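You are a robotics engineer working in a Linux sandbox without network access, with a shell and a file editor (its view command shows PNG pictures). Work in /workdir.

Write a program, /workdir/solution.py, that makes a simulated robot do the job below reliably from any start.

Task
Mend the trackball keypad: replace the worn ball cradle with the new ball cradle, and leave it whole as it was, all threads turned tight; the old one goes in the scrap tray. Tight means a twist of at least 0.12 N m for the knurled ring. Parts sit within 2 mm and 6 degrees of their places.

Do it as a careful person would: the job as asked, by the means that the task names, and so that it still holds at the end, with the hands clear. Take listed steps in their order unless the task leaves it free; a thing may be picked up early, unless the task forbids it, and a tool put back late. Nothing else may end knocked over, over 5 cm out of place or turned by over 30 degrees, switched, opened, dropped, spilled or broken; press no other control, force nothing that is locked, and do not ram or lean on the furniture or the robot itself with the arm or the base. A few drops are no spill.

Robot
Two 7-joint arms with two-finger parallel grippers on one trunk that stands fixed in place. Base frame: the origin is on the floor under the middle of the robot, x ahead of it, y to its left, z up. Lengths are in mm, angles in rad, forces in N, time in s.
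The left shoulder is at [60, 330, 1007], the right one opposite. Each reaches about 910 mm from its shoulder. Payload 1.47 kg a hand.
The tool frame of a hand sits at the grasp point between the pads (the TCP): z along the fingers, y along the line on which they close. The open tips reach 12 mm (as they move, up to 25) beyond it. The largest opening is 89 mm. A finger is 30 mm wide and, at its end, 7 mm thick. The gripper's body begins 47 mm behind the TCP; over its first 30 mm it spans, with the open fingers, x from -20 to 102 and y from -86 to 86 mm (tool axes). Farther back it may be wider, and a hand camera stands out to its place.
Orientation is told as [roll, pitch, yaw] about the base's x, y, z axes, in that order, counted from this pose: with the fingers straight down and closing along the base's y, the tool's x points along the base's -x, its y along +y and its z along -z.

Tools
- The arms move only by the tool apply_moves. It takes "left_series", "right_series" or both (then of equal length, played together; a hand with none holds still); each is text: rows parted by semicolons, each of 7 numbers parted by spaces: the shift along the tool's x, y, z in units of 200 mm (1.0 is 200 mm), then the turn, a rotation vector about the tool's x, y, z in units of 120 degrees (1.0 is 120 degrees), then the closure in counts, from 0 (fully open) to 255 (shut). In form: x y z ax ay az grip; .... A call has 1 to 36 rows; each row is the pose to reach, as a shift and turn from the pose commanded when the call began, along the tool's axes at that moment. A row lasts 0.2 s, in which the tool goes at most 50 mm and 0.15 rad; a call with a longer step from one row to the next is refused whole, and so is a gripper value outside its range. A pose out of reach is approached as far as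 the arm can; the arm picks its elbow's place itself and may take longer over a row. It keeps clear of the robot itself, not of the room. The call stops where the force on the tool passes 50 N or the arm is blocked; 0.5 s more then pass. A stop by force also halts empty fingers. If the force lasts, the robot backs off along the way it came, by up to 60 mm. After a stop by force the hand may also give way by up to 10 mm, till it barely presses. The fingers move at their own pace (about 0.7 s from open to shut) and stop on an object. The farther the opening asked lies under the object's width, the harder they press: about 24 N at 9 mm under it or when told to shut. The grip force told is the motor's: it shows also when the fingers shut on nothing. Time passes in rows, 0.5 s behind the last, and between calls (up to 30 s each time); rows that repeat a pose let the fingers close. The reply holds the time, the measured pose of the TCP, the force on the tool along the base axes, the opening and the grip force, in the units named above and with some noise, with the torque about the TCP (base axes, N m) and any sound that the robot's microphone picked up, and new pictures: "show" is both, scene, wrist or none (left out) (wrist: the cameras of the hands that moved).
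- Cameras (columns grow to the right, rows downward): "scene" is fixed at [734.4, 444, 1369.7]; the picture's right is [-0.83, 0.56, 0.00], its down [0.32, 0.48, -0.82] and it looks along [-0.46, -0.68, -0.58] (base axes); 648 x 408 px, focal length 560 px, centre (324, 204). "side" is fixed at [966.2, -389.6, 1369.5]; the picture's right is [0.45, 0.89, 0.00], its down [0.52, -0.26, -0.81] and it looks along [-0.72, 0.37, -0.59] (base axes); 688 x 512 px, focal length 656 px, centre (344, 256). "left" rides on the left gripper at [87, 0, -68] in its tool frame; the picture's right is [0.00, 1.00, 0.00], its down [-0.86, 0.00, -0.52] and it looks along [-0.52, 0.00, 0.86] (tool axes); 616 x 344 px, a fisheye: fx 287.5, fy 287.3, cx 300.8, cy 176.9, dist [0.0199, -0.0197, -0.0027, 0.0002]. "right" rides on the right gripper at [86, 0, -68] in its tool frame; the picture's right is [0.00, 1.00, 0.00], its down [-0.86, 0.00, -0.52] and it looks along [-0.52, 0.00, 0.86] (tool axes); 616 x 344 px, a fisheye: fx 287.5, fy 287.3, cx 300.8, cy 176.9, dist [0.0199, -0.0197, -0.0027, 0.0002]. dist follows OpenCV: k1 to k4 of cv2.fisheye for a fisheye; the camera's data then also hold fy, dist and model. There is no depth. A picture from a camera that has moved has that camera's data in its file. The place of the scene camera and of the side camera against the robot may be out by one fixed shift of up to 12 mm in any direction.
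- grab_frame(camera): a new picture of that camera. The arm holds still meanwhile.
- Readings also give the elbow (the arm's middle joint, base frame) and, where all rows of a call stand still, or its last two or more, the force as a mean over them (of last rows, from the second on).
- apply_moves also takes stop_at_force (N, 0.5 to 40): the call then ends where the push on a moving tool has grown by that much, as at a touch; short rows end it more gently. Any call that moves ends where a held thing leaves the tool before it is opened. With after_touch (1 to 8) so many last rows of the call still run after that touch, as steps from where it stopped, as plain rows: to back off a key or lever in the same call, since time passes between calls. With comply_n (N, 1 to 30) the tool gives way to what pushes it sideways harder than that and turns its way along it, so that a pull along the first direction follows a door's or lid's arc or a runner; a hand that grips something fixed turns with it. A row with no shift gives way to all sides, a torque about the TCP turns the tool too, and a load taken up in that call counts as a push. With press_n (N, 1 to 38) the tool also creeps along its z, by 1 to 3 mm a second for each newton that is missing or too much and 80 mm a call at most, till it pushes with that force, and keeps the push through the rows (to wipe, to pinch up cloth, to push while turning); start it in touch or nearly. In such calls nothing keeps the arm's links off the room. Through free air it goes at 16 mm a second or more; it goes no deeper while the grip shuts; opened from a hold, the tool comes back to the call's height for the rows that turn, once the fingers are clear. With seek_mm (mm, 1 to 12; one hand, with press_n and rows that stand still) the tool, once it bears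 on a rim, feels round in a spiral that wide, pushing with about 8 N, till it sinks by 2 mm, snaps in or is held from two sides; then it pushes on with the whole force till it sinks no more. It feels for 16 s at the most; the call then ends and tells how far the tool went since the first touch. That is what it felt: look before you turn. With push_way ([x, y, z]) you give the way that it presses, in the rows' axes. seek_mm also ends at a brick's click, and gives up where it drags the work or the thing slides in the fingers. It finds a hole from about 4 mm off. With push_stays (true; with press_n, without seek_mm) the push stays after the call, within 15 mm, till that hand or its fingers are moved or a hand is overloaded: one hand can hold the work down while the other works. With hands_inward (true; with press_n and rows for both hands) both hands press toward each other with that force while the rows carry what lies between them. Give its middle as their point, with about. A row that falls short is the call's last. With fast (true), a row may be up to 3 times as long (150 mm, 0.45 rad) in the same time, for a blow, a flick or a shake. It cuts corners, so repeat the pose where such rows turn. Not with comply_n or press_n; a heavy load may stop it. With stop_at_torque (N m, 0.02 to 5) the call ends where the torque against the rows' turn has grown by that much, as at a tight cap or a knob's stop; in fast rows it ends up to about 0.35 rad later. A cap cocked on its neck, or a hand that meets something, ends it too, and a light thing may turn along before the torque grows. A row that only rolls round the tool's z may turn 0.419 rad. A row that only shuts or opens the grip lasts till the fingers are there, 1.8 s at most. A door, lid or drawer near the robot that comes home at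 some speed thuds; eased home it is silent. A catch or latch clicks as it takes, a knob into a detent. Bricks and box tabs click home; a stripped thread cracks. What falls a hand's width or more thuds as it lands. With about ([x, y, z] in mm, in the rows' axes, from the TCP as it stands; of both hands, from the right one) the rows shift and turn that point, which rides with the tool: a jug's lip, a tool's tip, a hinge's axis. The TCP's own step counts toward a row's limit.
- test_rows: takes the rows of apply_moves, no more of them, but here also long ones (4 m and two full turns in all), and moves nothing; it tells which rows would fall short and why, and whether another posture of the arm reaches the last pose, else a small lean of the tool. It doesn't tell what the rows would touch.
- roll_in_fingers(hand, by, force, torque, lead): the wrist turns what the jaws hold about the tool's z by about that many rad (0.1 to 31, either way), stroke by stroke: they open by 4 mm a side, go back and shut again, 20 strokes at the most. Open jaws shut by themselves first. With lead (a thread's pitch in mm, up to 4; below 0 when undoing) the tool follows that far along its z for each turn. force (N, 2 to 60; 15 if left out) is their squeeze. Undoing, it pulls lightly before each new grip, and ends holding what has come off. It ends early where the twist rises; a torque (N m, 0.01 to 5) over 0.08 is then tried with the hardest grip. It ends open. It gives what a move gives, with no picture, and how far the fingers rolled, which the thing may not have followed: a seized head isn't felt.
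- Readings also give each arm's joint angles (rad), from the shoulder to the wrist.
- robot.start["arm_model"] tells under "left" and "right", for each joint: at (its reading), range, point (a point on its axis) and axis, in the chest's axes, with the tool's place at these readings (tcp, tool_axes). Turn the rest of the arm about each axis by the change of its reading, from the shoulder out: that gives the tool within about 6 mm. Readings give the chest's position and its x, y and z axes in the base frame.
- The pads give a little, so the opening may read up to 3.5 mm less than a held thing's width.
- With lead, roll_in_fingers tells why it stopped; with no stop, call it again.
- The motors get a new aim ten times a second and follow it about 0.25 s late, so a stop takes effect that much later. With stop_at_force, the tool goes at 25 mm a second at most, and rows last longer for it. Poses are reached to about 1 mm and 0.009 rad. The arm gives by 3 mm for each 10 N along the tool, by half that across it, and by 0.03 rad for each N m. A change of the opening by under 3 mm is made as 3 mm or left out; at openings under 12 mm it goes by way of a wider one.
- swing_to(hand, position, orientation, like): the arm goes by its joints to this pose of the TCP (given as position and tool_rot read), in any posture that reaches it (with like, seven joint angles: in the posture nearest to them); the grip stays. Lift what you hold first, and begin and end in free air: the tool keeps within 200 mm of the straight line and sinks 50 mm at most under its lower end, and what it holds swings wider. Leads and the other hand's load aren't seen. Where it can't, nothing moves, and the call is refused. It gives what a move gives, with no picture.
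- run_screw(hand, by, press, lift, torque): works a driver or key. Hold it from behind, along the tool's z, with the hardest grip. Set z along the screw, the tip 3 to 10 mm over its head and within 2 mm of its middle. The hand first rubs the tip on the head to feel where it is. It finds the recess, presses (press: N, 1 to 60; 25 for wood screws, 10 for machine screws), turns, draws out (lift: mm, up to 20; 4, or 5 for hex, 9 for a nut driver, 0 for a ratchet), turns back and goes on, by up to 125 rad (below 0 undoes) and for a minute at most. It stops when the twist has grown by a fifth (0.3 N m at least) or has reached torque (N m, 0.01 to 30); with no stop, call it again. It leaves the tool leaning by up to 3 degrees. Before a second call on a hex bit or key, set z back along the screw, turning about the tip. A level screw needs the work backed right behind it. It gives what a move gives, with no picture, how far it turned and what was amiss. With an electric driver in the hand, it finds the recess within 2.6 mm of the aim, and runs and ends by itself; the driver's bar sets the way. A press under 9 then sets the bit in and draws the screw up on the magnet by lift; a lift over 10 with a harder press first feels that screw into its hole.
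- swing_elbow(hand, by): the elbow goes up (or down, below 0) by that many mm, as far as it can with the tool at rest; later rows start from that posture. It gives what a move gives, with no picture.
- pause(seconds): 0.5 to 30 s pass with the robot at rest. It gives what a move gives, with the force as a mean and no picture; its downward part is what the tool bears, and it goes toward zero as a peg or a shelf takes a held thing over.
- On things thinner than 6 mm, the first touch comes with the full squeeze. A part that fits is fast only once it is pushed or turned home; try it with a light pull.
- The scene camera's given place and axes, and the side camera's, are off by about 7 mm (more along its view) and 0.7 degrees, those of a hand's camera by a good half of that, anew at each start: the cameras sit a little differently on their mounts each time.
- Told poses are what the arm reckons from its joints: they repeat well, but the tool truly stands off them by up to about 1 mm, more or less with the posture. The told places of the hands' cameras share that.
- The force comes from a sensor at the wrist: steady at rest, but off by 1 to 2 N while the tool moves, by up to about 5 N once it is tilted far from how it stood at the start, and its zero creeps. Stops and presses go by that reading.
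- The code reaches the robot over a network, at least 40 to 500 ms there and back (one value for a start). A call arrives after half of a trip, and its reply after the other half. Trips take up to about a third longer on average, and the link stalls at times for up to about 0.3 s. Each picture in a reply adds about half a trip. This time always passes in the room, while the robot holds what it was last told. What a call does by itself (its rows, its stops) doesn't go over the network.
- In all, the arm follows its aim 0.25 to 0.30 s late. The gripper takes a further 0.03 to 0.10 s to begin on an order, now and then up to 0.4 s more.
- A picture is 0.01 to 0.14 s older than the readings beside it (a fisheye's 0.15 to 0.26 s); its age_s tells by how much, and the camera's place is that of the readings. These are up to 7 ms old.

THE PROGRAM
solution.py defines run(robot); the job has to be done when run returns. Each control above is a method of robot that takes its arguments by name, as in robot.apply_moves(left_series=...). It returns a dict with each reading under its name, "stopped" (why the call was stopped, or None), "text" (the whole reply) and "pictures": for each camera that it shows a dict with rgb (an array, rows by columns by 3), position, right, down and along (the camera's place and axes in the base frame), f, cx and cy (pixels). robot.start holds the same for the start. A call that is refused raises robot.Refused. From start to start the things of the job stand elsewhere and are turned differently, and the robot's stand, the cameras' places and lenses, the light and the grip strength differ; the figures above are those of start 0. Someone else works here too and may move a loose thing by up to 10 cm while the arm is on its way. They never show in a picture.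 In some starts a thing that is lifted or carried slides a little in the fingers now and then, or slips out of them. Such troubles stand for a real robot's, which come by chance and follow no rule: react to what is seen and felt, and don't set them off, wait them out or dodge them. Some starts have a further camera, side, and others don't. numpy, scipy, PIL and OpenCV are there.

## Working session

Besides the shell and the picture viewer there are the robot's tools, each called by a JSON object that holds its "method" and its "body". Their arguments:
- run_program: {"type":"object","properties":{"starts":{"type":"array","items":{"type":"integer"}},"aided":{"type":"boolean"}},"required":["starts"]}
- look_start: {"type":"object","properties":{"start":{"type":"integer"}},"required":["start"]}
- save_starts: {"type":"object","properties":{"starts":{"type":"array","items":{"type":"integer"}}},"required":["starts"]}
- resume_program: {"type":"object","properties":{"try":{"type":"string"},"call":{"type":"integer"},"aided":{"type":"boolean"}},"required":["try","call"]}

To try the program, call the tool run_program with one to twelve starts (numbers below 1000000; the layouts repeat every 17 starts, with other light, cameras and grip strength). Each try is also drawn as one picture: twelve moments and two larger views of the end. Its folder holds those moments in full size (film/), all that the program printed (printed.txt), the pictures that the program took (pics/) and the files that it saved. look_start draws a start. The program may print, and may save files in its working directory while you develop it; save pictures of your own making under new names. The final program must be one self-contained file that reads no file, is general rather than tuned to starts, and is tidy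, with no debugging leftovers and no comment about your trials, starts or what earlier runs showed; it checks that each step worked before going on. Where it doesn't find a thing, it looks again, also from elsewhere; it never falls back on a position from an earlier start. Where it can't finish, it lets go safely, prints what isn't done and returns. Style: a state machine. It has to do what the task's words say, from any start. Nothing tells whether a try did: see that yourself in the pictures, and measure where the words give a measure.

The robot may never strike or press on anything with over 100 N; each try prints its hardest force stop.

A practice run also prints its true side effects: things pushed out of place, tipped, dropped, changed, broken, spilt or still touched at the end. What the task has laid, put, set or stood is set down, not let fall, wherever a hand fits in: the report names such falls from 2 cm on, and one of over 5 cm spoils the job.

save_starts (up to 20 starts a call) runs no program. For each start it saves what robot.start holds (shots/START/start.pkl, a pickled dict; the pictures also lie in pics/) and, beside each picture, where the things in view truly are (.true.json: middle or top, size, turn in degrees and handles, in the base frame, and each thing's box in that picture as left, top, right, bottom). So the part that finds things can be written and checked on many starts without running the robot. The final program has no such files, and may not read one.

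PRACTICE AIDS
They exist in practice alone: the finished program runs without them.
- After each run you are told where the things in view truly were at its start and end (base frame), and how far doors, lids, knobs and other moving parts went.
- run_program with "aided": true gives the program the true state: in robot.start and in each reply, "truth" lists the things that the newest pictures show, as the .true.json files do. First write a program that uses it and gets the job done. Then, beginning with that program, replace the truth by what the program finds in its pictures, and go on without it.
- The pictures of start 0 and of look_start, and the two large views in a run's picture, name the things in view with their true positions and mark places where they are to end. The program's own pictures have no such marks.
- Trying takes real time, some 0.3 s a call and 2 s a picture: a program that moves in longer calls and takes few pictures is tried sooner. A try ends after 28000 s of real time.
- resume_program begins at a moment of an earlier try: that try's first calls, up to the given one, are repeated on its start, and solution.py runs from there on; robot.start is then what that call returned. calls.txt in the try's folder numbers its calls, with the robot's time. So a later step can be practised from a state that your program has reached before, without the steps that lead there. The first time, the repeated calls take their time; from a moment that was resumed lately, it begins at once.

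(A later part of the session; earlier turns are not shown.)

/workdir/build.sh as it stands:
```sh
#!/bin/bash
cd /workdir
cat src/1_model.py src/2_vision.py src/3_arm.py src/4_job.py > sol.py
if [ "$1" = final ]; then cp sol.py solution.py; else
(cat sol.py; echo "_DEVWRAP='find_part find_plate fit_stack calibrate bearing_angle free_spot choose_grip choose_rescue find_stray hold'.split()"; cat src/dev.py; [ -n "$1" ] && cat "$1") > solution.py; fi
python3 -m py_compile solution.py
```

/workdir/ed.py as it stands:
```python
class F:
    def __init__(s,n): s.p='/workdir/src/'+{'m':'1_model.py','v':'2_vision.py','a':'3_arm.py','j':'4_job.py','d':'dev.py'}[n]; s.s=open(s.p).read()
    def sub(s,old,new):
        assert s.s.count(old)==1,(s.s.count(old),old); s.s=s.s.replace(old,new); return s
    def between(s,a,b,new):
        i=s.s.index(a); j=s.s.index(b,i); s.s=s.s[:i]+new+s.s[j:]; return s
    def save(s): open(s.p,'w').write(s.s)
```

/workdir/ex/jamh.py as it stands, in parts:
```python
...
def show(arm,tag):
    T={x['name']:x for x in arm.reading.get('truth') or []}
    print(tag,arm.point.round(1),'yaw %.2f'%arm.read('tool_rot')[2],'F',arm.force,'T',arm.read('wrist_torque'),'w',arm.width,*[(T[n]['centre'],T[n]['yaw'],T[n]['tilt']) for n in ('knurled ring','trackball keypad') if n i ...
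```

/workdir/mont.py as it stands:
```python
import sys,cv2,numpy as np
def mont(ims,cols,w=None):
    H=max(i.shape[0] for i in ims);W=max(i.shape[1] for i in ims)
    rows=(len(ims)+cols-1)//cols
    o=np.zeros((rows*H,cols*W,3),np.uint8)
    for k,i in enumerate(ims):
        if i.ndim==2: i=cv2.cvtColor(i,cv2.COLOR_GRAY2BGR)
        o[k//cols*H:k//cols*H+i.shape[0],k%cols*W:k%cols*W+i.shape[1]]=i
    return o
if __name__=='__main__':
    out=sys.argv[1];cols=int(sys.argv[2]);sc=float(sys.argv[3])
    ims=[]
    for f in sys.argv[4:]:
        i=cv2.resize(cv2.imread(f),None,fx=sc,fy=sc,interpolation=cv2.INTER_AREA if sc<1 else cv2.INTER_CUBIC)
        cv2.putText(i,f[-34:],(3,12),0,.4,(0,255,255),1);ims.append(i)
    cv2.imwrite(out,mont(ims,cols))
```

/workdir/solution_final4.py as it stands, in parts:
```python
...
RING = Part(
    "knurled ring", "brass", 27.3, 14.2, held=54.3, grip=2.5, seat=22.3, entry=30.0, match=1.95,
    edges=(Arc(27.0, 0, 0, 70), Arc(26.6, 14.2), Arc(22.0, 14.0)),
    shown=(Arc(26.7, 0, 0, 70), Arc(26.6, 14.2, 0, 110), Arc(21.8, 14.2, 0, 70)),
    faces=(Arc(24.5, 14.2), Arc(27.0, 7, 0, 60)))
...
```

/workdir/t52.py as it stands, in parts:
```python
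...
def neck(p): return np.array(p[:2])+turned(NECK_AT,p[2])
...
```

```bash
cd /workdir && python3 - <<'E'
from ed import F
F('j').sub("# from afar, the keypad's ends look alike","# the first look is from afar").save()
F('v').sub('''    """The keypad's place near this one, and how well the green that is seen overlaps what it would show."""
''','''    """The keypad's place near this one, and how well the green in the picture overlaps the green that it
    would show there past its keys and its neck. What the stack may hide doesn't count."""
''').sub("(off_neck.min(0) > RING.radius))     # the stack may hide the rest","(off_neck.min(0) > RING.radius))").save()
E
./build.sh final; awk 'length>120' solution.py | wc -l; diff solution.py solution_final4.py | head -60; cp solution.py solution_final5.py; rm -rf src_final5; cp -r src src_final5
```

```text
0
436,455d435
< def fit_keypad(view, place, bench):
<     """The keypad's place near this one, and how well the green in the picture overlaps the green that it
<     would show there past its keys and its neck. What the stack may hide doesn't count."""
<     places = grid(place, 150, 4.0)
<     pixels = view.pixels(with_height(places, bench + KEYPAD.rim))
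<     seen, green = view.sample(view.clear, pixels), view.sample(view.mask(KEYPAD.colour), pixels)
<     heights = np.array([0, KEYPAD.rim, KEYS[2], 38, 48, 58])[:, None, None, None]
<     sights = places + (view.eye[:2] - places) * (heights - KEYPAD.rim) / (view.eye[2] - bench - KEYPAD.rim)
< 
<     def overlap(place):
<         own = turned(sights - place[:2], -place[2])     # where the lines of sight pass these heights
<         beyond, off_neck = np.max(np.abs(own[:2]) - KEYPAD.half, axis=-1).min(0), gap(own[1:], NECK_AT)
<         on_neck = off_neck[:2].max(0) < NECK_RADIUS
<         shown = np.clip(0.5 - beyond / 4, 0, 1) * ~(on_neck | on_keys(own[1:3]).any(0))
<         weight = seen * (beyond < 25) * (on_neck | (off_neck.min(0) > RING.radius))
<         return np.sum(weight * np.minimum(shown, green)) / max(np.sum(weight * np.maximum(shown, green)), 250)
< 
<     return climb(overlap, place, [10, 10, 0.1])
< 
< 
460,464d439
<     if plate is KEYPAD and score > 0.25:        # its ends look much alike, so it's tried both ways round
<         other = match_plate(view, plate, place, 60, 5.0, place[2] + np.radians(np.arange(168, 193, 6)), bench)[0]
<         fits = [fit_keypad(view, start, bench) for start in (place, other) if start is not None]
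<         place, score = max(fits, key=lambda fit: fit[1])
<         return place if score > 0.65 else None
798c773
<         for plate in (KEYPAD, KEYPAD, SCRAP_TRAY, PARTS_DISH):      # the first look is from afar
---
>         for plate in (KEYPAD, KEYPAD, SCRAP_TRAY, PARTS_DISH):      # from afar, the keypad's ends look alike
```

{"method": "run_program", "body": {"starts": [417,423,424,425,426,427], "aided": false}}

```text
start 417: the program ran to its end; ended at 619 s after 390 calls; force stops 0; side effects: none; picture: runs/051_start417/film.png
truly, at the start (base frame, mm): trackball keypad middle [549.0, 81.0, 814.0], turned -95.0 degrees; ball cradle middle [436.0, 25.0, 808.0], turned 98.0 degrees; tracking ball middle [532.0, 22.0, 844.0], turned -95.0 degrees; ball collar middle [532.0, 22.0, 838.0], turned -95.0 degrees; knurled ring middle [532.0, 22.0, 825.0], turned -95.0 degrees; scrap tray inside top [435.0, 255.0, 804.0], turned -90.0 degrees; scrap tray middle [435.0, 255.0, 809.0], turned -90.0 degrees; parts dish middle [530.0, -95.0, 809.0], turned -90.0 degrees; dummy spring middle [435.0, -295.0, 814.0], turned -90.0 degrees; switch opener lever middle [701.0, 60.0, 1016.0], turned to 60.0 degrees (shut 60.0, open 0.0); electric screwdriver middle [495.0, 357.0, 808.0], turned -10.0 degrees; contact leaf middle [535.0, -331.0, 819.0], turned -90.0 degrees; giant switch housing middle [435.0, -375.0, 812.0], turned -87.0 degrees; slotted holder middle [535.0, -355.0, 806.0], turned -90.0 degrees; light module middle [535.0, -381.0, 819.0], turned -90.0 degrees; keyboard switch middle [670.0, -159.0, 812.0], turned -84.0 degrees
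truly, at the end (base frame, mm): trackball keypad middle [549.0, 80.0, 814.0], turned -95.0 degrees; ball cradle middle [532.0, 21.0, 830.0], turned 26.0 degrees; tracking ball middle [532.0, 21.0, 844.0], turned -105.0 degrees; ball collar middle [532.0, 22.0, 838.0], turned -85.0 degrees; knurled ring middle [532.0, 22.0, 825.0], turned 38.0 degrees; worn ball cradle middle [437.0, 254.0, 812.0], turned -115.0 degrees; scrap tray inside top [435.0, 255.0, 804.0], turned -90.0 degrees; water jug middle [500.0, 540.0, 884.0], turned 90.0 degrees; giant switch housing middle [435.0, -375.0, 812.0], turned -87.0 degrees; lamp plinth middle [490.0, -490.0, 810.0], turned -90.0 degrees; electric screwdriver middle [495.0, 357.0, 808.0], turned -10.0 degrees; dummy spring middle [435.0, -295.0, 814.0], turned -90.0 degrees; light module middle [535.0, -381.0, 819.0], turned -90.0 degrees; contact leaf middle [535.0, -331.0, 819.0], turned -90.0 degrees; scrap tray middle [435.0, 255.0, 809.0], turned -90.0 degrees; slotted holder middle [535.0, -355.0, 806.0], turned -90.0 degrees
truly, parts that move: switch opener lever turns from 60 (shut) to 0 (open) degrees: 60 at the start, 60 to 60 on the way, 60 at the end
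insert: the tracking ball has slid in the fingers
The ring is tight at 0.21 N m.
The keypad is mended, and the worn cradle is in the scrap tray.

start 423: the program ran to its end; ended at 763 s after 458 calls; force stops 0; side effects: none; picture: runs/051_start423/film.png
truly, at the start (base frame, mm): trackball keypad middle [677.0, 95.0, 814.0], turned -81.0 degrees; ball cradle middle [601.0, -138.0, 808.0], turned -58.0 degrees; tracking ball middle [675.0, 34.0, 844.0], turned -81.0 degrees; ball collar middle [675.0, 34.0, 838.0], turned -81.0 degrees; knurled ring middle [675.0, 34.0, 825.0], turned -81.0 degrees; scrap tray inside top [585.0, 255.0, 804.0], turned -90.0 degrees; dummy spring middle [585.0, -295.0, 814.0], turned -90.0 degrees; parts dish middle [680.0, -95.0, 809.0], turned -90.0 degrees; giant switch housing middle [585.0, -375.0, 812.0], turned -87.0 degrees; contact leaf middle [685.0, -331.0, 819.0], turned -90.0 degrees; slotted holder middle [685.0, -355.0, 806.0], turned -90.0 degrees; scrap tray middle [585.0, 255.0, 809.0], turned -90.0 degrees; light module middle [685.0, -381.0, 819.0], turned -90.0 degrees; keyboard switch middle [820.0, -159.0, 812.0], turned -84.0 degrees; switch opener lever middle [851.0, 60.0, 1016.0], turned to 60.0 degrees (shut 60.0, open 0.0)
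truly, at the end (base frame, mm): trackball keypad middle [677.0, 94.0, 814.0], turned -81.0 degrees; ball cradle middle [674.0, 33.0, 830.0], turned -82.0 degrees; tracking ball middle [674.0, 33.0, 844.0], turned -92.0 degrees; ball collar middle [674.0, 33.0, 838.0], turned -81.0 degrees; knurled ring middle [674.0, 33.0, 825.0], turned 97.0 degrees; worn ball cradle middle [586.0, 256.0, 812.0], turned -64.0 degrees; scrap tray inside top [585.0, 255.0, 804.0], turned -90.0 degrees; giant switch housing middle [585.0, -375.0, 812.0], turned -87.0 degrees; water jug middle [650.0, 540.0, 884.0], turned 90.0 degrees; dummy spring middle [585.0, -295.0, 814.0], turned -90.0 degrees
truly, parts that move: switch opener lever turns from 60 (shut) to 0 (open) degrees: 60 at the start, 60 to 60 on the way, 60 at the end
The ring is tight at 0.21 N m.
The keypad is mended, and the worn cradle is in the scrap tray.

start 424: the program ran to its end; ended at 741 s after 477 calls; force stops 0; side effects: none; picture: runs/051_start424/film.png
truly, at the start (base frame, mm): trackball keypad middle [495.0, -31.0, 814.0], turned -95.0 degrees; ball cradle middle [443.0, -173.0, 808.0], turned -43.0 degrees; tracking ball middle [478.0, -90.0, 844.0], turned -95.0 degrees; ball collar middle [478.0, -90.0, 838.0], turned -95.0 degrees; knurled ring middle [478.0, -90.0, 825.0], turned -95.0 degrees; scrap tray inside top [485.0, 155.0, 804.0], turned -90.0 degrees; scrap tray middle [485.0, 155.0, 809.0], turned -90.0 degrees; electric screwdriver middle [545.0, 257.0, 808.0], turned -10.0 degrees; water jug middle [550.0, 440.0, 884.0], turned 90.0 degrees; switch opener lever middle [751.0, -40.0, 1016.0], turned to 60.0 degrees (shut 60.0, open 0.0); dummy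 spring middle [485.0, -395.0, 814.0], turned -90.0 degrees; parts dish middle [580.0, -195.0, 809.0], turned -90.0 degrees; rechargeable battery middle [770.0, 134.0, 811.0], turned -90.0 degrees; rechargeable battery middle [770.0, 207.0, 811.0], turned -90.0 degrees; rechargeable battery middle [772.0, 170.0, 811.0], turned -91.0 degrees; battery tray middle [770.0, 170.0, 810.0], turned -90.0 degrees
truly, at the end (base frame, mm): trackball keypad middle [495.0, -31.0, 814.0], turned -95.0 degrees; ball cradle middle [478.0, -90.0, 830.0], turned -94.0 degrees; tracking ball middle [478.0, -90.0, 844.0], turned -95.0 degrees; ball collar middle [478.0, -90.0, 838.0], turned -91.0 degrees; knurled ring middle [478.0, -89.0, 825.0], turned 32.0 degrees; worn ball cradle middle [486.0, 154.0, 812.0], turned -111.0 degrees; scrap tray inside top [485.0, 155.0, 804.0], turned -90.0 degrees; water jug middle [550.0, 440.0, 884.0], turned 90.0 degrees; giant switch housing middle [485.0, -475.0, 812.0], turned -87.0 degrees; dummy spring middle [485.0, -395.0, 814.0], turned -90.0 degrees; lamp plinth middle [540.0, -590.0, 810.0], turned -90.0 degrees; light module middle [585.0, -481.0, 819.0], turned -90.0 degrees; contact leaf middle [585.0, -431.0, 819.0], turned -90.0 degrees; slotted holder middle [585.0, -455.0, 806.0], turned -90.0 degrees; electric screwdriver middle [545.0, 257.0, 808.0], turned -10.0 degrees
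truly, parts that move: switch opener lever turns from 60 (shut) to 0 (open) degrees: 60 at the start, 60 to 60 on the way, 60 at the end
insert: the knurled ring doesn't go into its seat
insert: the knurled ring has slid in the fingers
The ring is tight at 0.21 N m.
The keypad is mended, and the worn cradle is in the scrap tray.

start 425: the program ran to its end; ended at 836 s after 409 calls; force stops 0; side effects: none; picture: runs/051_start425/film.png
truly, at the start (base frame, mm): trackball keypad middle [493.0, -129.0, 814.0], turned -102.0 degrees; ball cradle middle [619.0, -103.0, 808.0], turned -157.0 degrees; tracking ball middle [468.0, -185.0, 844.0], turned -102.0 degrees; ball collar middle [468.0, -185.0, 838.0], turned -102.0 degrees; knurled ring middle [468.0, -185.0, 825.0], turned -102.0 degrees; scrap tray inside top [485.0, 55.0, 804.0], turned -90.0 degrees; scrap tray middle [485.0, 55.0, 809.0], turned -90.0 degrees; electric screwdriver middle [545.0, 157.0, 808.0], turned -10.0 degrees; parts dish middle [580.0, -295.0, 809.0], turned -90.0 degrees; dummy spring middle [485.0, -495.0, 814.0], turned -90.0 degrees; water jug middle [550.0, 340.0, 884.0], turned 90.0 degrees; switch opener lever middle [751.0, -140.0, 1016.0], turned to 60.0 degrees (shut 60.0, open 0.0); giant switch housing middle [485.0, -575.0, 812.0], turned -87.0 degrees; contact leaf middle [585.0, -531.0, 819.0], turned -90.0 degrees
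truly, at the end (base frame, mm): trackball keypad middle [492.0, -129.0, 814.0], turned -102.0 degrees; ball cradle middle [467.0, -185.0, 830.0], turned 134.0 degrees; tracking ball middle [467.0, -185.0, 844.0], turned -103.0 degrees; ball collar middle [468.0, -185.0, 838.0], turned -98.0 degrees; knurled ring middle [468.0, -185.0, 825.0], turned 24.0 degrees; worn ball cradle middle [488.0, 56.0, 812.0], turned -108.0 degrees; scrap tray inside top [485.0, 55.0, 804.0], turned -90.0 degrees; dummy spring middle [485.0, -495.0, 814.0], turned -90.0 degrees; giant switch housing middle [485.0, -575.0, 812.0], turned -87.0 degrees; water jug middle [550.0, 340.0, 884.0], turned 90.0 degrees; contact leaf middle [585.0, -531.0, 819.0], turned -90.0 degrees; light module middle [585.0, -581.0, 819.0], turned -90.0 degrees; slotted holder middle [585.0, -555.0, 806.0], turned -90.0 degrees; lamp plinth middle [540.0, -690.0, 810.0], turned -90.0 degrees
truly, parts that move: switch opener lever turns from 60 (shut) to 0 (open) degrees: 60 at the start, 60 to 60 on the way, 60 at the end
insert: the new ball cradle has slid in the fingers
insert: the knurled ring has slid in the fingers
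The ring is tight at 0.21 N m.
The keypad is mended, and the worn cradle is in the scrap tray.

start 426: the program ran to its end; ended at 641 s after 359 calls; force stops 0; side effects: none; picture: runs/051_start426/film.png
truly, at the start (base frame, mm): trackball keypad middle [585.0, -13.0, 814.0], turned -74.0 degrees; ball cradle middle [450.0, -310.0, 808.0], turned 62.0 degrees; tracking ball middle [590.0, -74.0, 844.0], turned -74.0 degrees; ball collar middle [590.0, -74.0, 838.0], turned -74.0 degrees; knurled ring middle [590.0, -74.0, 825.0], turned -74.0 degrees; scrap tray inside top [444.0, 30.0, 804.0], turned 88.0 degrees; scrap tray middle [444.0, 30.0, 809.0], turned 88.0 degrees; electric screwdriver middle [545.0, 257.0, 808.0], turned -10.0 degrees; switch opener lever middle [751.0, -40.0, 1016.0], turned to 60.0 degrees (shut 60.0, open 0.0); water jug middle [550.0, 440.0, 884.0], turned 90.0 degrees; parts dish middle [580.0, -195.0, 809.0], turned -90.0 degrees; dummy spring middle [485.0, -395.0, 814.0], turned -90.0 degrees; rechargeable battery middle [770.0, 134.0, 811.0], turned -90.0 degrees; rechargeable battery middle [772.0, 170.0, 811.0], turned -91.0 degrees; battery tray middle [770.0, 170.0, 810.0], turned -90.0 degrees; rechargeable battery middle [770.0, 207.0, 811.0], turned -90.0 degrees
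truly, at the end (base frame, mm): trackball keypad middle [585.0, -13.0, 814.0], turned -74.0 degrees; ball cradle middle [590.0, -74.0, 830.0], turned 47.0 degrees; tracking ball middle [590.0, -74.0, 844.0], turned -75.0 degrees; ball collar middle [590.0, -74.0, 838.0], turned -71.0 degrees; knurled ring middle [590.0, -74.0, 825.0], turned 129.0 degrees; worn ball cradle middle [445.0, 30.0, 812.0], turned -86.0 degrees; scrap tray inside top [444.0, 30.0, 804.0], turned 88.0 degrees; water jug middle [550.0, 440.0, 884.0], turned 90.0 degrees; giant switch housing middle [485.0, -475.0, 812.0], turned -87.0 degrees; dummy spring middle [485.0, -395.0, 814.0], turned -90.0 degrees; lamp plinth middle [540.0, -590.0, 810.0], turned -90.0 degrees; light module middle [585.0, -481.0, 819.0], turned -90.0 degrees; contact leaf middle [585.0, -431.0, 819.0], turned -90.0 degrees; slotted holder middle [585.0, -455.0, 806.0], turned -90.0 degrees; electric screwdriver middle [545.0, 257.0, 808.0], turned -10.0 degrees
truly, parts that move: switch opener lever turns from 60 (shut) to 0 (open) degrees: 60 at the start, 60 to 60 on the way, 60 at the end
The ring is tight at 0.21 N m.
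The keypad is mended, and the worn cradle is in the scrap tray.

start 427: the program ran to its end; ended at 587 s after 346 calls; force stops 0; side effects: none; picture: runs/051_start427/film.png
truly, at the start (base frame, mm): trackball keypad middle [515.0, 32.0, 814.0], turned -107.0 degrees; ball cradle middle [415.0, -167.0, 808.0], turned 87.0 degrees; tracking ball middle [486.0, -22.0, 844.0], turned -107.0 degrees; ball collar middle [486.0, -22.0, 838.0], turned -107.0 degrees; knurled ring middle [486.0, -22.0, 825.0], turned -107.0 degrees; scrap tray inside top [435.0, 205.0, 804.0], turned -90.0 degrees; scrap tray middle [435.0, 205.0, 809.0], turned -90.0 degrees; electric screwdriver middle [495.0, 307.0, 808.0], turned -10.0 degrees; parts dish middle [530.0, -145.0, 809.0], turned -90.0 degrees; dummy spring middle [435.0, -345.0, 814.0], turned -90.0 degrees; water jug middle [500.0, 490.0, 884.0], turned 90.0 degrees; contact leaf middle [535.0, -381.0, 819.0], turned -90.0 degrees; switch opener lever middle [701.0, 10.0, 1016.0], turned to 60.0 degrees (shut 60.0, open 0.0); giant switch housing middle [435.0, -425.0, 812.0], turned -87.0 degrees; keyboard switch middle [670.0, -209.0, 812.0], turned -84.0 degrees; slotted holder middle [535.0, -405.0, 806.0], turned -90.0 degrees
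truly, at the end (base frame, mm): trackball keypad middle [514.0, 32.0, 814.0], turned -107.0 degrees; ball cradle middle [485.0, -22.0, 830.0], turned 132.0 degrees; tracking ball middle [485.0, -22.0, 844.0], turned -114.0 degrees; ball collar middle [485.0, -22.0, 838.0], turned -106.0 degrees; knurled ring middle [485.0, -22.0, 825.0], turned 15.0 degrees; worn ball cradle middle [437.0, 204.0, 812.0], turned -128.0 degrees; scrap tray inside top [435.0, 205.0, 804.0], turned -90.0 degrees; water jug middle [500.0, 490.0, 884.0], turned 90.0 degrees; giant switch housing middle [435.0, -425.0, 812.0], turned -87.0 degrees; dummy spring middle [435.0, -345.0, 814.0], turned -90.0 degrees; lamp plinth middle [490.0, -540.0, 810.0], turned -90.0 degrees; light module middle [535.0, -431.0, 819.0], turned -90.0 degrees; contact leaf middle [535.0, -381.0, 819.0], turned -90.0 degrees; electric screwdriver middle [495.0, 307.0, 808.0], turned -10.0 degrees; slotted holder middle [535.0, -405.0, 806.0], turned -90.0 degrees; scrap tray middle [435.0, 205.0, 809.0], turned -90.0 degrees
truly, parts that move: switch opener lever turns from 60 (shut) to 0 (open) degrees: 60 at the start, 60 to 60 on the way, 60 at the end
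The ring is tight at 0.21 N m.
The keypad is mended, and the worn cradle is in the scrap tray.
```

```bash
cd /workdir && cmp solution.py solution_final5.py && echo same; ls runs | tail -3
```

```text
same
051_start425
051_start426
051_start427
```

{"method": "run_program", "body": {"starts": [428,429,430,431,432,433], "aided": false}}

```text
start 428: the program ran to its end; ended at 545 s after 348 calls; force stops 0; side effects: none; picture: runs/052_start428/film.png
truly, at the start (base frame, mm): trackball keypad middle [643.0, -25.0, 814.0], turned -91.0 degrees; ball cradle middle [683.0, -288.0, 808.0], turned 39.0 degrees; tracking ball middle [630.0, -85.0, 844.0], turned -91.0 degrees; ball collar middle [630.0, -85.0, 838.0], turned -91.0 degrees; knurled ring middle [630.0, -85.0, 825.0], turned -91.0 degrees; scrap tray inside top [585.0, 155.0, 804.0], turned -90.0 degrees; scrap tray middle [585.0, 155.0, 809.0], turned -90.0 degrees; dummy spring middle [585.0, -395.0, 814.0], turned -90.0 degrees; electric screwdriver middle [645.0, 257.0, 808.0], turned -10.0 degrees; parts dish middle [680.0, -195.0, 809.0], turned -90.0 degrees; giant switch housing middle [585.0, -475.0, 812.0], turned -87.0 degrees; contact leaf middle [685.0, -431.0, 819.0], turned -90.0 degrees
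truly, at the end (base frame, mm): trackball keypad middle [643.0, -25.0, 814.0], turned -91.0 degrees; ball cradle middle [630.0, -85.0, 830.0], turned 30.0 degrees; tracking ball middle [630.0, -85.0, 844.0], turned -91.0 degrees; ball collar middle [630.0, -85.0, 838.0], turned -91.0 degrees; knurled ring middle [630.0, -85.0, 825.0], turned 40.0 degrees; worn ball cradle middle [586.0, 155.0, 812.0], turned -101.0 degrees; scrap tray inside top [585.0, 155.0, 804.0], turned -90.0 degrees; giant switch housing middle [585.0, -475.0, 812.0], turned -87.0 degrees; dummy spring middle [585.0, -395.0, 814.0], turned -90.0 degrees; water jug middle [650.0, 440.0, 884.0], turned 90.0 degrees
truly, parts that move: switch opener lever turns from 60 (shut) to 0 (open) degrees: 60 at the start, 60 to 60 on the way, 60 at the end
The ring is tight at 0.22 N m.
The keypad is mended, and the worn cradle is in the scrap tray.

start 429: the program ran to its end; ended at 535 s after 343 calls; force stops 0; side effects: none; picture: runs/052_start429/film.png
truly, at the start (base frame, mm): trackball keypad middle [603.0, -53.0, 814.0], turned -85.0 degrees; ball cradle middle [503.0, -145.0, 808.0], turned 13.0 degrees; tracking ball middle [597.0, -114.0, 844.0], turned -85.0 degrees; ball collar middle [597.0, -114.0, 838.0], turned -85.0 degrees; knurled ring middle [597.0, -114.0, 825.0], turned -85.0 degrees; scrap tray inside top [535.0, 105.0, 804.0], turned -90.0 degrees; parts dish middle [630.0, -245.0, 809.0], turned -90.0 degrees; dummy spring middle [535.0, -445.0, 814.0], turned -90.0 degrees; scrap tray middle [535.0, 105.0, 809.0], turned -90.0 degrees; electric screwdriver middle [595.0, 207.0, 808.0], turned -10.0 degrees; giant switch housing middle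 [535.0, -525.0, 812.0], turned -87.0 degrees; contact leaf middle [635.0, -481.0, 819.0], turned -90.0 degrees; switch opener lever middle [801.0, -90.0, 1016.0], turned to 60.0 degrees (shut 60.0, open 0.0)
truly, at the end (base frame, mm): trackball keypad middle [603.0, -52.0, 814.0], turned -85.0 degrees; ball cradle middle [596.0, -113.0, 830.0], turned 35.0 degrees; tracking ball middle [596.0, -113.0, 844.0], turned -84.0 degrees; ball collar middle [596.0, -113.0, 838.0], turned -85.0 degrees; knurled ring middle [596.0, -113.0, 825.0], turned -33.0 degrees; worn ball cradle middle [536.0, 105.0, 812.0], turned -90.0 degrees; scrap tray inside top [535.0, 105.0, 804.0], turned -90.0 degrees; dummy spring middle [535.0, -445.0, 814.0], turned -90.0 degrees; giant switch housing middle [535.0, -525.0, 812.0], turned -87.0 degrees; water jug middle [600.0, 390.0, 884.0], turned 90.0 degrees; contact leaf middle [635.0, -481.0, 819.0], turned -90.0 degrees; light module middle [635.0, -531.0, 819.0], turned -90.0 degrees
truly, parts that move: switch opener lever turns from 60 (shut) to 0 (open) degrees: 60 at the start, 60 to 60 on the way, 60 at the end
The ring is tight at 0.20 N m.
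The keypad is mended, and the worn cradle is in the scrap tray.

start 430: the program ran to its end; ended at 655 s after 367 calls; force stops 0; side effects: none; picture: runs/052_start430/film.png
truly, at the start (base frame, mm): trackball keypad middle [542.0, -71.0, 814.0], turned -100.0 degrees; ball cradle middle [485.0, -234.0, 808.0], turned 36.0 degrees; tracking ball middle [520.0, -127.0, 844.0], turned -100.0 degrees; ball collar middle [520.0, -127.0, 838.0], turned -100.0 degrees; knurled ring middle [520.0, -127.0, 825.0], turned -100.0 degrees; scrap tray inside top [485.0, 105.0, 804.0], turned -90.0 degrees; scrap tray middle [485.0, 105.0, 809.0], turned -90.0 degrees; dummy spring middle [485.0, -445.0, 814.0], turned -90.0 degrees; parts dish middle [580.0, -245.0, 809.0], turned -90.0 degrees; electric screwdriver middle [545.0, 207.0, 808.0], turned -10.0 degrees; giant switch housing middle [485.0, -525.0, 812.0], turned -87.0 degrees; contact leaf middle [585.0, -481.0, 819.0], turned -90.0 degrees; switch opener lever middle [751.0, -90.0, 1016.0], turned to 60.0 degrees (shut 60.0, open 0.0); slotted holder middle [585.0, -505.0, 806.0], turned -90.0 degrees; light module middle [585.0, -531.0, 819.0], turned -90.0 degrees; water jug middle [550.0, 390.0, 884.0], turned 90.0 degrees
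truly, at the end (base frame, mm): trackball keypad middle [542.0, -70.0, 814.0], turned -101.0 degrees; ball cradle middle [519.0, -127.0, 830.0], turned 19.0 degrees; tracking ball middle [519.0, -127.0, 844.0], turned -100.0 degrees; ball collar middle [518.0, -127.0, 838.0], turned -101.0 degrees; knurled ring middle [519.0, -127.0, 825.0], turned 26.0 degrees; worn ball cradle middle [488.0, 106.0, 812.0], turned -110.0 degrees; scrap tray inside top [485.0, 105.0, 804.0], turned -90.0 degrees; dummy spring middle [485.0, -445.0, 814.0], turned -90.0 degrees; water jug middle [550.0, 390.0, 884.0], turned 90.0 degrees; giant switch housing middle [485.0, -525.0, 812.0], turned -87.0 degrees; contact leaf middle [585.0, -481.0, 819.0], turned -90.0 degrees; light module middle [585.0, -531.0, 819.0], turned -90.0 degrees; slotted holder middle [585.0, -505.0, 806.0], turned -90.0 degrees; lamp plinth middle [540.0, -640.0, 810.0], turned -90.0 degrees
truly, parts that move: switch opener lever turns from 60 (shut) to 0 (open) degrees: 60 at the start, 60 to 60 on the way, 60 at the end
The ring is tight at 0.22 N m.
The keypad is mended, and the worn cradle is in the scrap tray.

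start 431: the program ran to its end; ended at 625 s after 388 calls; force stops 0; side effects: none; picture: runs/052_start431/film.png
truly, at the start (base frame, mm): trackball keypad middle [582.0, 71.0, 814.0], turned -85.0 degrees; ball cradle middle [580.0, -172.0, 808.0], turned -165.0 degrees; tracking ball middle [576.0, 10.0, 844.0], turned -85.0 degrees; ball collar middle [576.0, 10.0, 838.0], turned -85.0 degrees; knurled ring middle [576.0, 10.0, 825.0], turned -85.0 degrees; scrap tray inside top [585.0, 255.0, 804.0], turned -90.0 degrees; dummy spring middle [585.0, -295.0, 814.0], turned -90.0 degrees; giant switch housing middle [585.0, -375.0, 812.0], turned -87.0 degrees; parts dish middle [680.0, -95.0, 809.0], turned -90.0 degrees; contact leaf middle [685.0, -331.0, 819.0], turned -90.0 degrees; slotted holder middle [685.0, -355.0, 806.0], turned -90.0 degrees; light module middle [685.0, -381.0, 819.0], turned -90.0 degrees; scrap tray middle [585.0, 255.0, 809.0], turned -90.0 degrees; lamp plinth middle [640.0, -490.0, 810.0], turned -90.0 degrees
truly, at the end (base frame, mm): trackball keypad middle [583.0, 71.0, 814.0], turned -85.0 degrees; ball cradle middle [576.0, 10.0, 830.0], turned 156.0 degrees; tracking ball middle [576.0, 10.0, 844.0], turned -89.0 degrees; ball collar middle [576.0, 10.0, 838.0], turned -84.0 degrees; knurled ring middle [576.0, 10.0, 825.0], turned 107.0 degrees; worn ball cradle middle [584.0, 255.0, 812.0], turned -62.0 degrees; scrap tray inside top [585.0, 255.0, 804.0], turned -90.0 degrees; giant switch housing middle [585.0, -375.0, 812.0], turned -87.0 degrees; water jug middle [650.0, 540.0, 884.0], turned 90.0 degrees; dummy spring middle [585.0, -295.0, 814.0], turned -90.0 degrees
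truly, parts that move: switch opener lever turns from 60 (shut) to 0 (open) degrees: 60 at the start, 60 to 60 on the way, 60 at the end
The ring is tight at 0.20 N m.
The keypad is mended, and the worn cradle is in the scrap tray.

start 432: the program ran to its end; ended at 710 s after 418 calls; force stops 0; side effects: none; picture: runs/052_start432/film.png
truly, at the start (base frame, mm): trackball keypad middle [508.0, 66.0, 814.0], turned -85.0 degrees; ball cradle middle [479.0, -117.0, 808.0], turned -33.0 degrees; tracking ball middle [501.0, 5.0, 844.0], turned -85.0 degrees; ball collar middle [501.0, 5.0, 838.0], turned -85.0 degrees; knurled ring middle [501.0, 5.0, 825.0], turned -85.0 degrees; scrap tray inside top [485.0, 255.0, 804.0], turned -90.0 degrees; scrap tray middle [485.0, 255.0, 809.0], turned -90.0 degrees; electric screwdriver middle [545.0, 357.0, 808.0], turned -10.0 degrees; switch opener lever middle [751.0, 60.0, 1016.0], turned to 60.0 degrees (shut 60.0, open 0.0); parts dish middle [580.0, -95.0, 809.0], turned -90.0 degrees; dummy spring middle [485.0, -295.0, 814.0], turned -90.0 degrees; water jug middle [550.0, 540.0, 884.0], turned 90.0 degrees; giant switch housing middle [485.0, -375.0, 812.0], turned -87.0 degrees; contact leaf middle [585.0, -331.0, 819.0], turned -90.0 degrees; rechargeable battery middle [770.0, 234.0, 811.0], turned -90.0 degrees
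truly, at the end (base frame, mm): trackball keypad middle [508.0, 66.0, 814.0], turned -85.0 degrees; ball cradle middle [501.0, 5.0, 830.0], turned -85.0 degrees; tracking ball middle [501.0, 5.0, 844.0], turned -93.0 degrees; ball collar middle [501.0, 5.0, 838.0], turned -85.0 degrees; knurled ring middle [501.0, 5.0, 825.0], turned -29.0 degrees; worn ball cradle middle [485.0, 256.0, 812.0], turned -109.0 degrees; scrap tray inside top [485.0, 255.0, 804.0], turned -90.0 degrees; water jug middle [550.0, 540.0, 884.0], turned 90.0 degrees; giant switch housing middle [485.0, -375.0, 812.0], turned -87.0 degrees; lamp plinth middle [540.0, -490.0, 810.0], turned -90.0 degrees; dummy spring middle [485.0, -295.0, 814.0], turned -90.0 degrees; electric screwdriver middle [545.0, 357.0, 808.0], turned -10.0 degrees; light module middle [585.0, -381.0, 819.0], turned -90.0 degrees; scrap tray middle [485.0, 255.0, 809.0], turned -90.0 degrees; contact leaf middle [585.0, -331.0, 819.0], turned -90.0 degrees; slotted holder middle [585.0, -355.0, 806.0], turned -90.0 degrees
truly, parts that move: switch opener lever turns from 60 (shut) to 0 (open) degrees: 60 at the start, 60 to 60 on the way, 60 at the end
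insert: the new ball cradle has slid in the fingers
insert: the tracking ball has slid in the fingers
The ring is tight at 0.20 N m.
The keypad is mended, and the worn cradle is in the scrap tray.

start 433: the program ran to its end; ended at 584 s after 348 calls; force stops 0; side effects: none; picture: runs/052_start433/film.png
truly, at the start (base frame, mm): trackball keypad middle [472.0, -57.0, 814.0], turned -97.0 degrees; ball cradle middle [403.0, -260.0, 808.0], turned 22.0 degrees; tracking ball middle [453.0, -115.0, 844.0], turned -97.0 degrees; ball collar middle [453.0, -115.0, 838.0], turned -97.0 degrees; knurled ring middle [453.0, -115.0, 825.0], turned -97.0 degrees; scrap tray inside top [435.0, 105.0, 804.0], turned -90.0 degrees; scrap tray middle [435.0, 105.0, 809.0], turned -90.0 degrees; electric screwdriver middle [495.0, 207.0, 808.0], turned -10.0 degrees; switch opener lever middle [701.0, -90.0, 1016.0], turned to 60.0 degrees (shut 60.0, open 0.0); dummy spring middle [435.0, -445.0, 814.0], turned -90.0 degrees; parts dish middle [530.0, -245.0, 809.0], turned -90.0 degrees; water jug middle [500.0, 390.0, 884.0], turned 90.0 degrees; giant switch housing middle [435.0, -525.0, 812.0], turned -87.0 degrees; contact leaf middle [535.0, -481.0, 819.0], turned -90.0 degrees; rechargeable battery middle [720.0, 84.0, 811.0], turned -90.0 degrees; rechargeable battery middle [722.0, 120.0, 811.0], turned -91.0 degrees
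truly, at the end (base frame, mm): trackball keypad middle [472.0, -57.0, 814.0], turned -97.0 degrees; ball cradle middle [453.0, -115.0, 830.0], turned 22.0 degrees; tracking ball middle [453.0, -115.0, 844.0], turned -96.0 degrees; ball collar middle [453.0, -115.0, 838.0], turned -97.0 degrees; knurled ring middle [453.0, -115.0, 825.0], turned 33.0 degrees; worn ball cradle middle [438.0, 105.0, 812.0], turned -110.0 degrees; scrap tray inside top [435.0, 105.0, 804.0], turned -90.0 degrees; water jug middle [500.0, 390.0, 884.0], turned 90.0 degrees; dummy spring middle [435.0, -445.0, 814.0], turned -90.0 degrees; giant switch housing middle [435.0, -525.0, 812.0], turned -87.0 degrees; contact leaf middle [535.0, -481.0, 819.0], turned -90.0 degrees; light module middle [535.0, -531.0, 819.0], turned -90.0 degrees; slotted holder middle [535.0, -505.0, 806.0], turned -90.0 degrees; lamp plinth middle [490.0, -640.0, 810.0], turned -90.0 degrees; electric screwdriver middle [495.0, 207.0, 808.0], turned -10.0 degrees; parts dish middle [530.0, -245.0, 809.0], turned -90.0 degrees
truly, parts that move: switch opener lever turns from 60 (shut) to 0 (open) degrees: 60 at the start, 60 to 60 on the way, 60 at the end
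The ring is tight at 0.21 N m.
The keypad is mended, and the worn cradle is in the scrap tray.
```

```bash
cd /workdir && python3 - <<'E'
import cv2,glob
from mont import mont
top,bot=[],[]
for run in ('051_start417','051_start424','051_start425','052_start432'):
    fs=sorted(glob.glob(f'runs/{run}/pics/*_right.png')+glob.glob(f'runs/{run}/pics/*_left.png'))
    for f,row in zip(fs[-2:],(top,bot)):
        i=cv2.resize(cv2.imread(f)[60:280,190:410],None,fx=1.15,fy=1.15,interpolation=cv2.INTER_CUBIC)
        cv2.putText(i,run[-3:],(3,14),0,.5,(0,255,255),1); row.append(i)
cv2.imwrite('v/a.png',mont(top+bot,4))
E
cmp solution.py solution_final5.py && echo same; grep -c -E "open\(|pickle|truth" solution.py; grep -n "^import\|^from" solution.py
```

```text
same
0
7:from collections import namedtuple
8:from functools import cached_property
9:from itertools import product
11:import cv2
12:import numpy as np
13:from scipy.optimize import least_squares, minimize
14:from scipy.spatial.transform import Rotation
```

View /workdir/v/a.png

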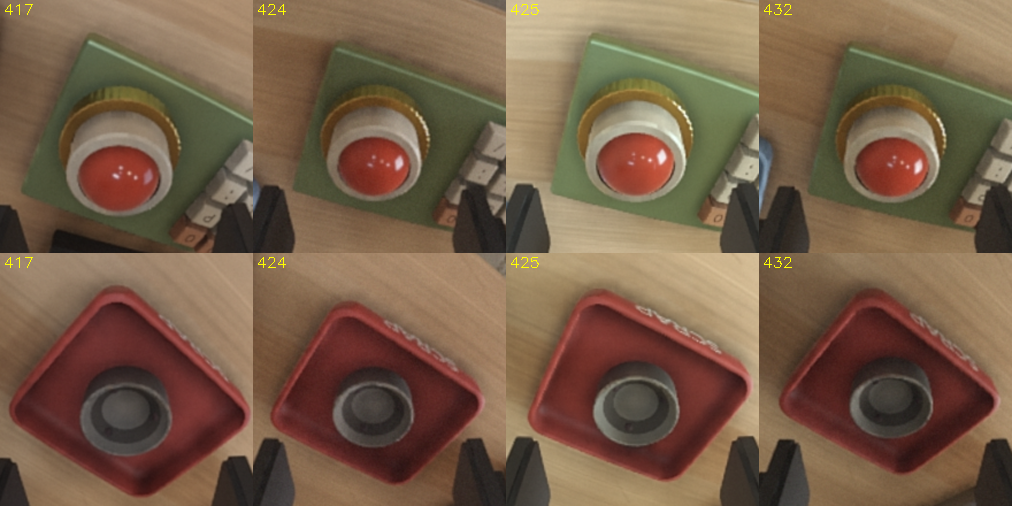

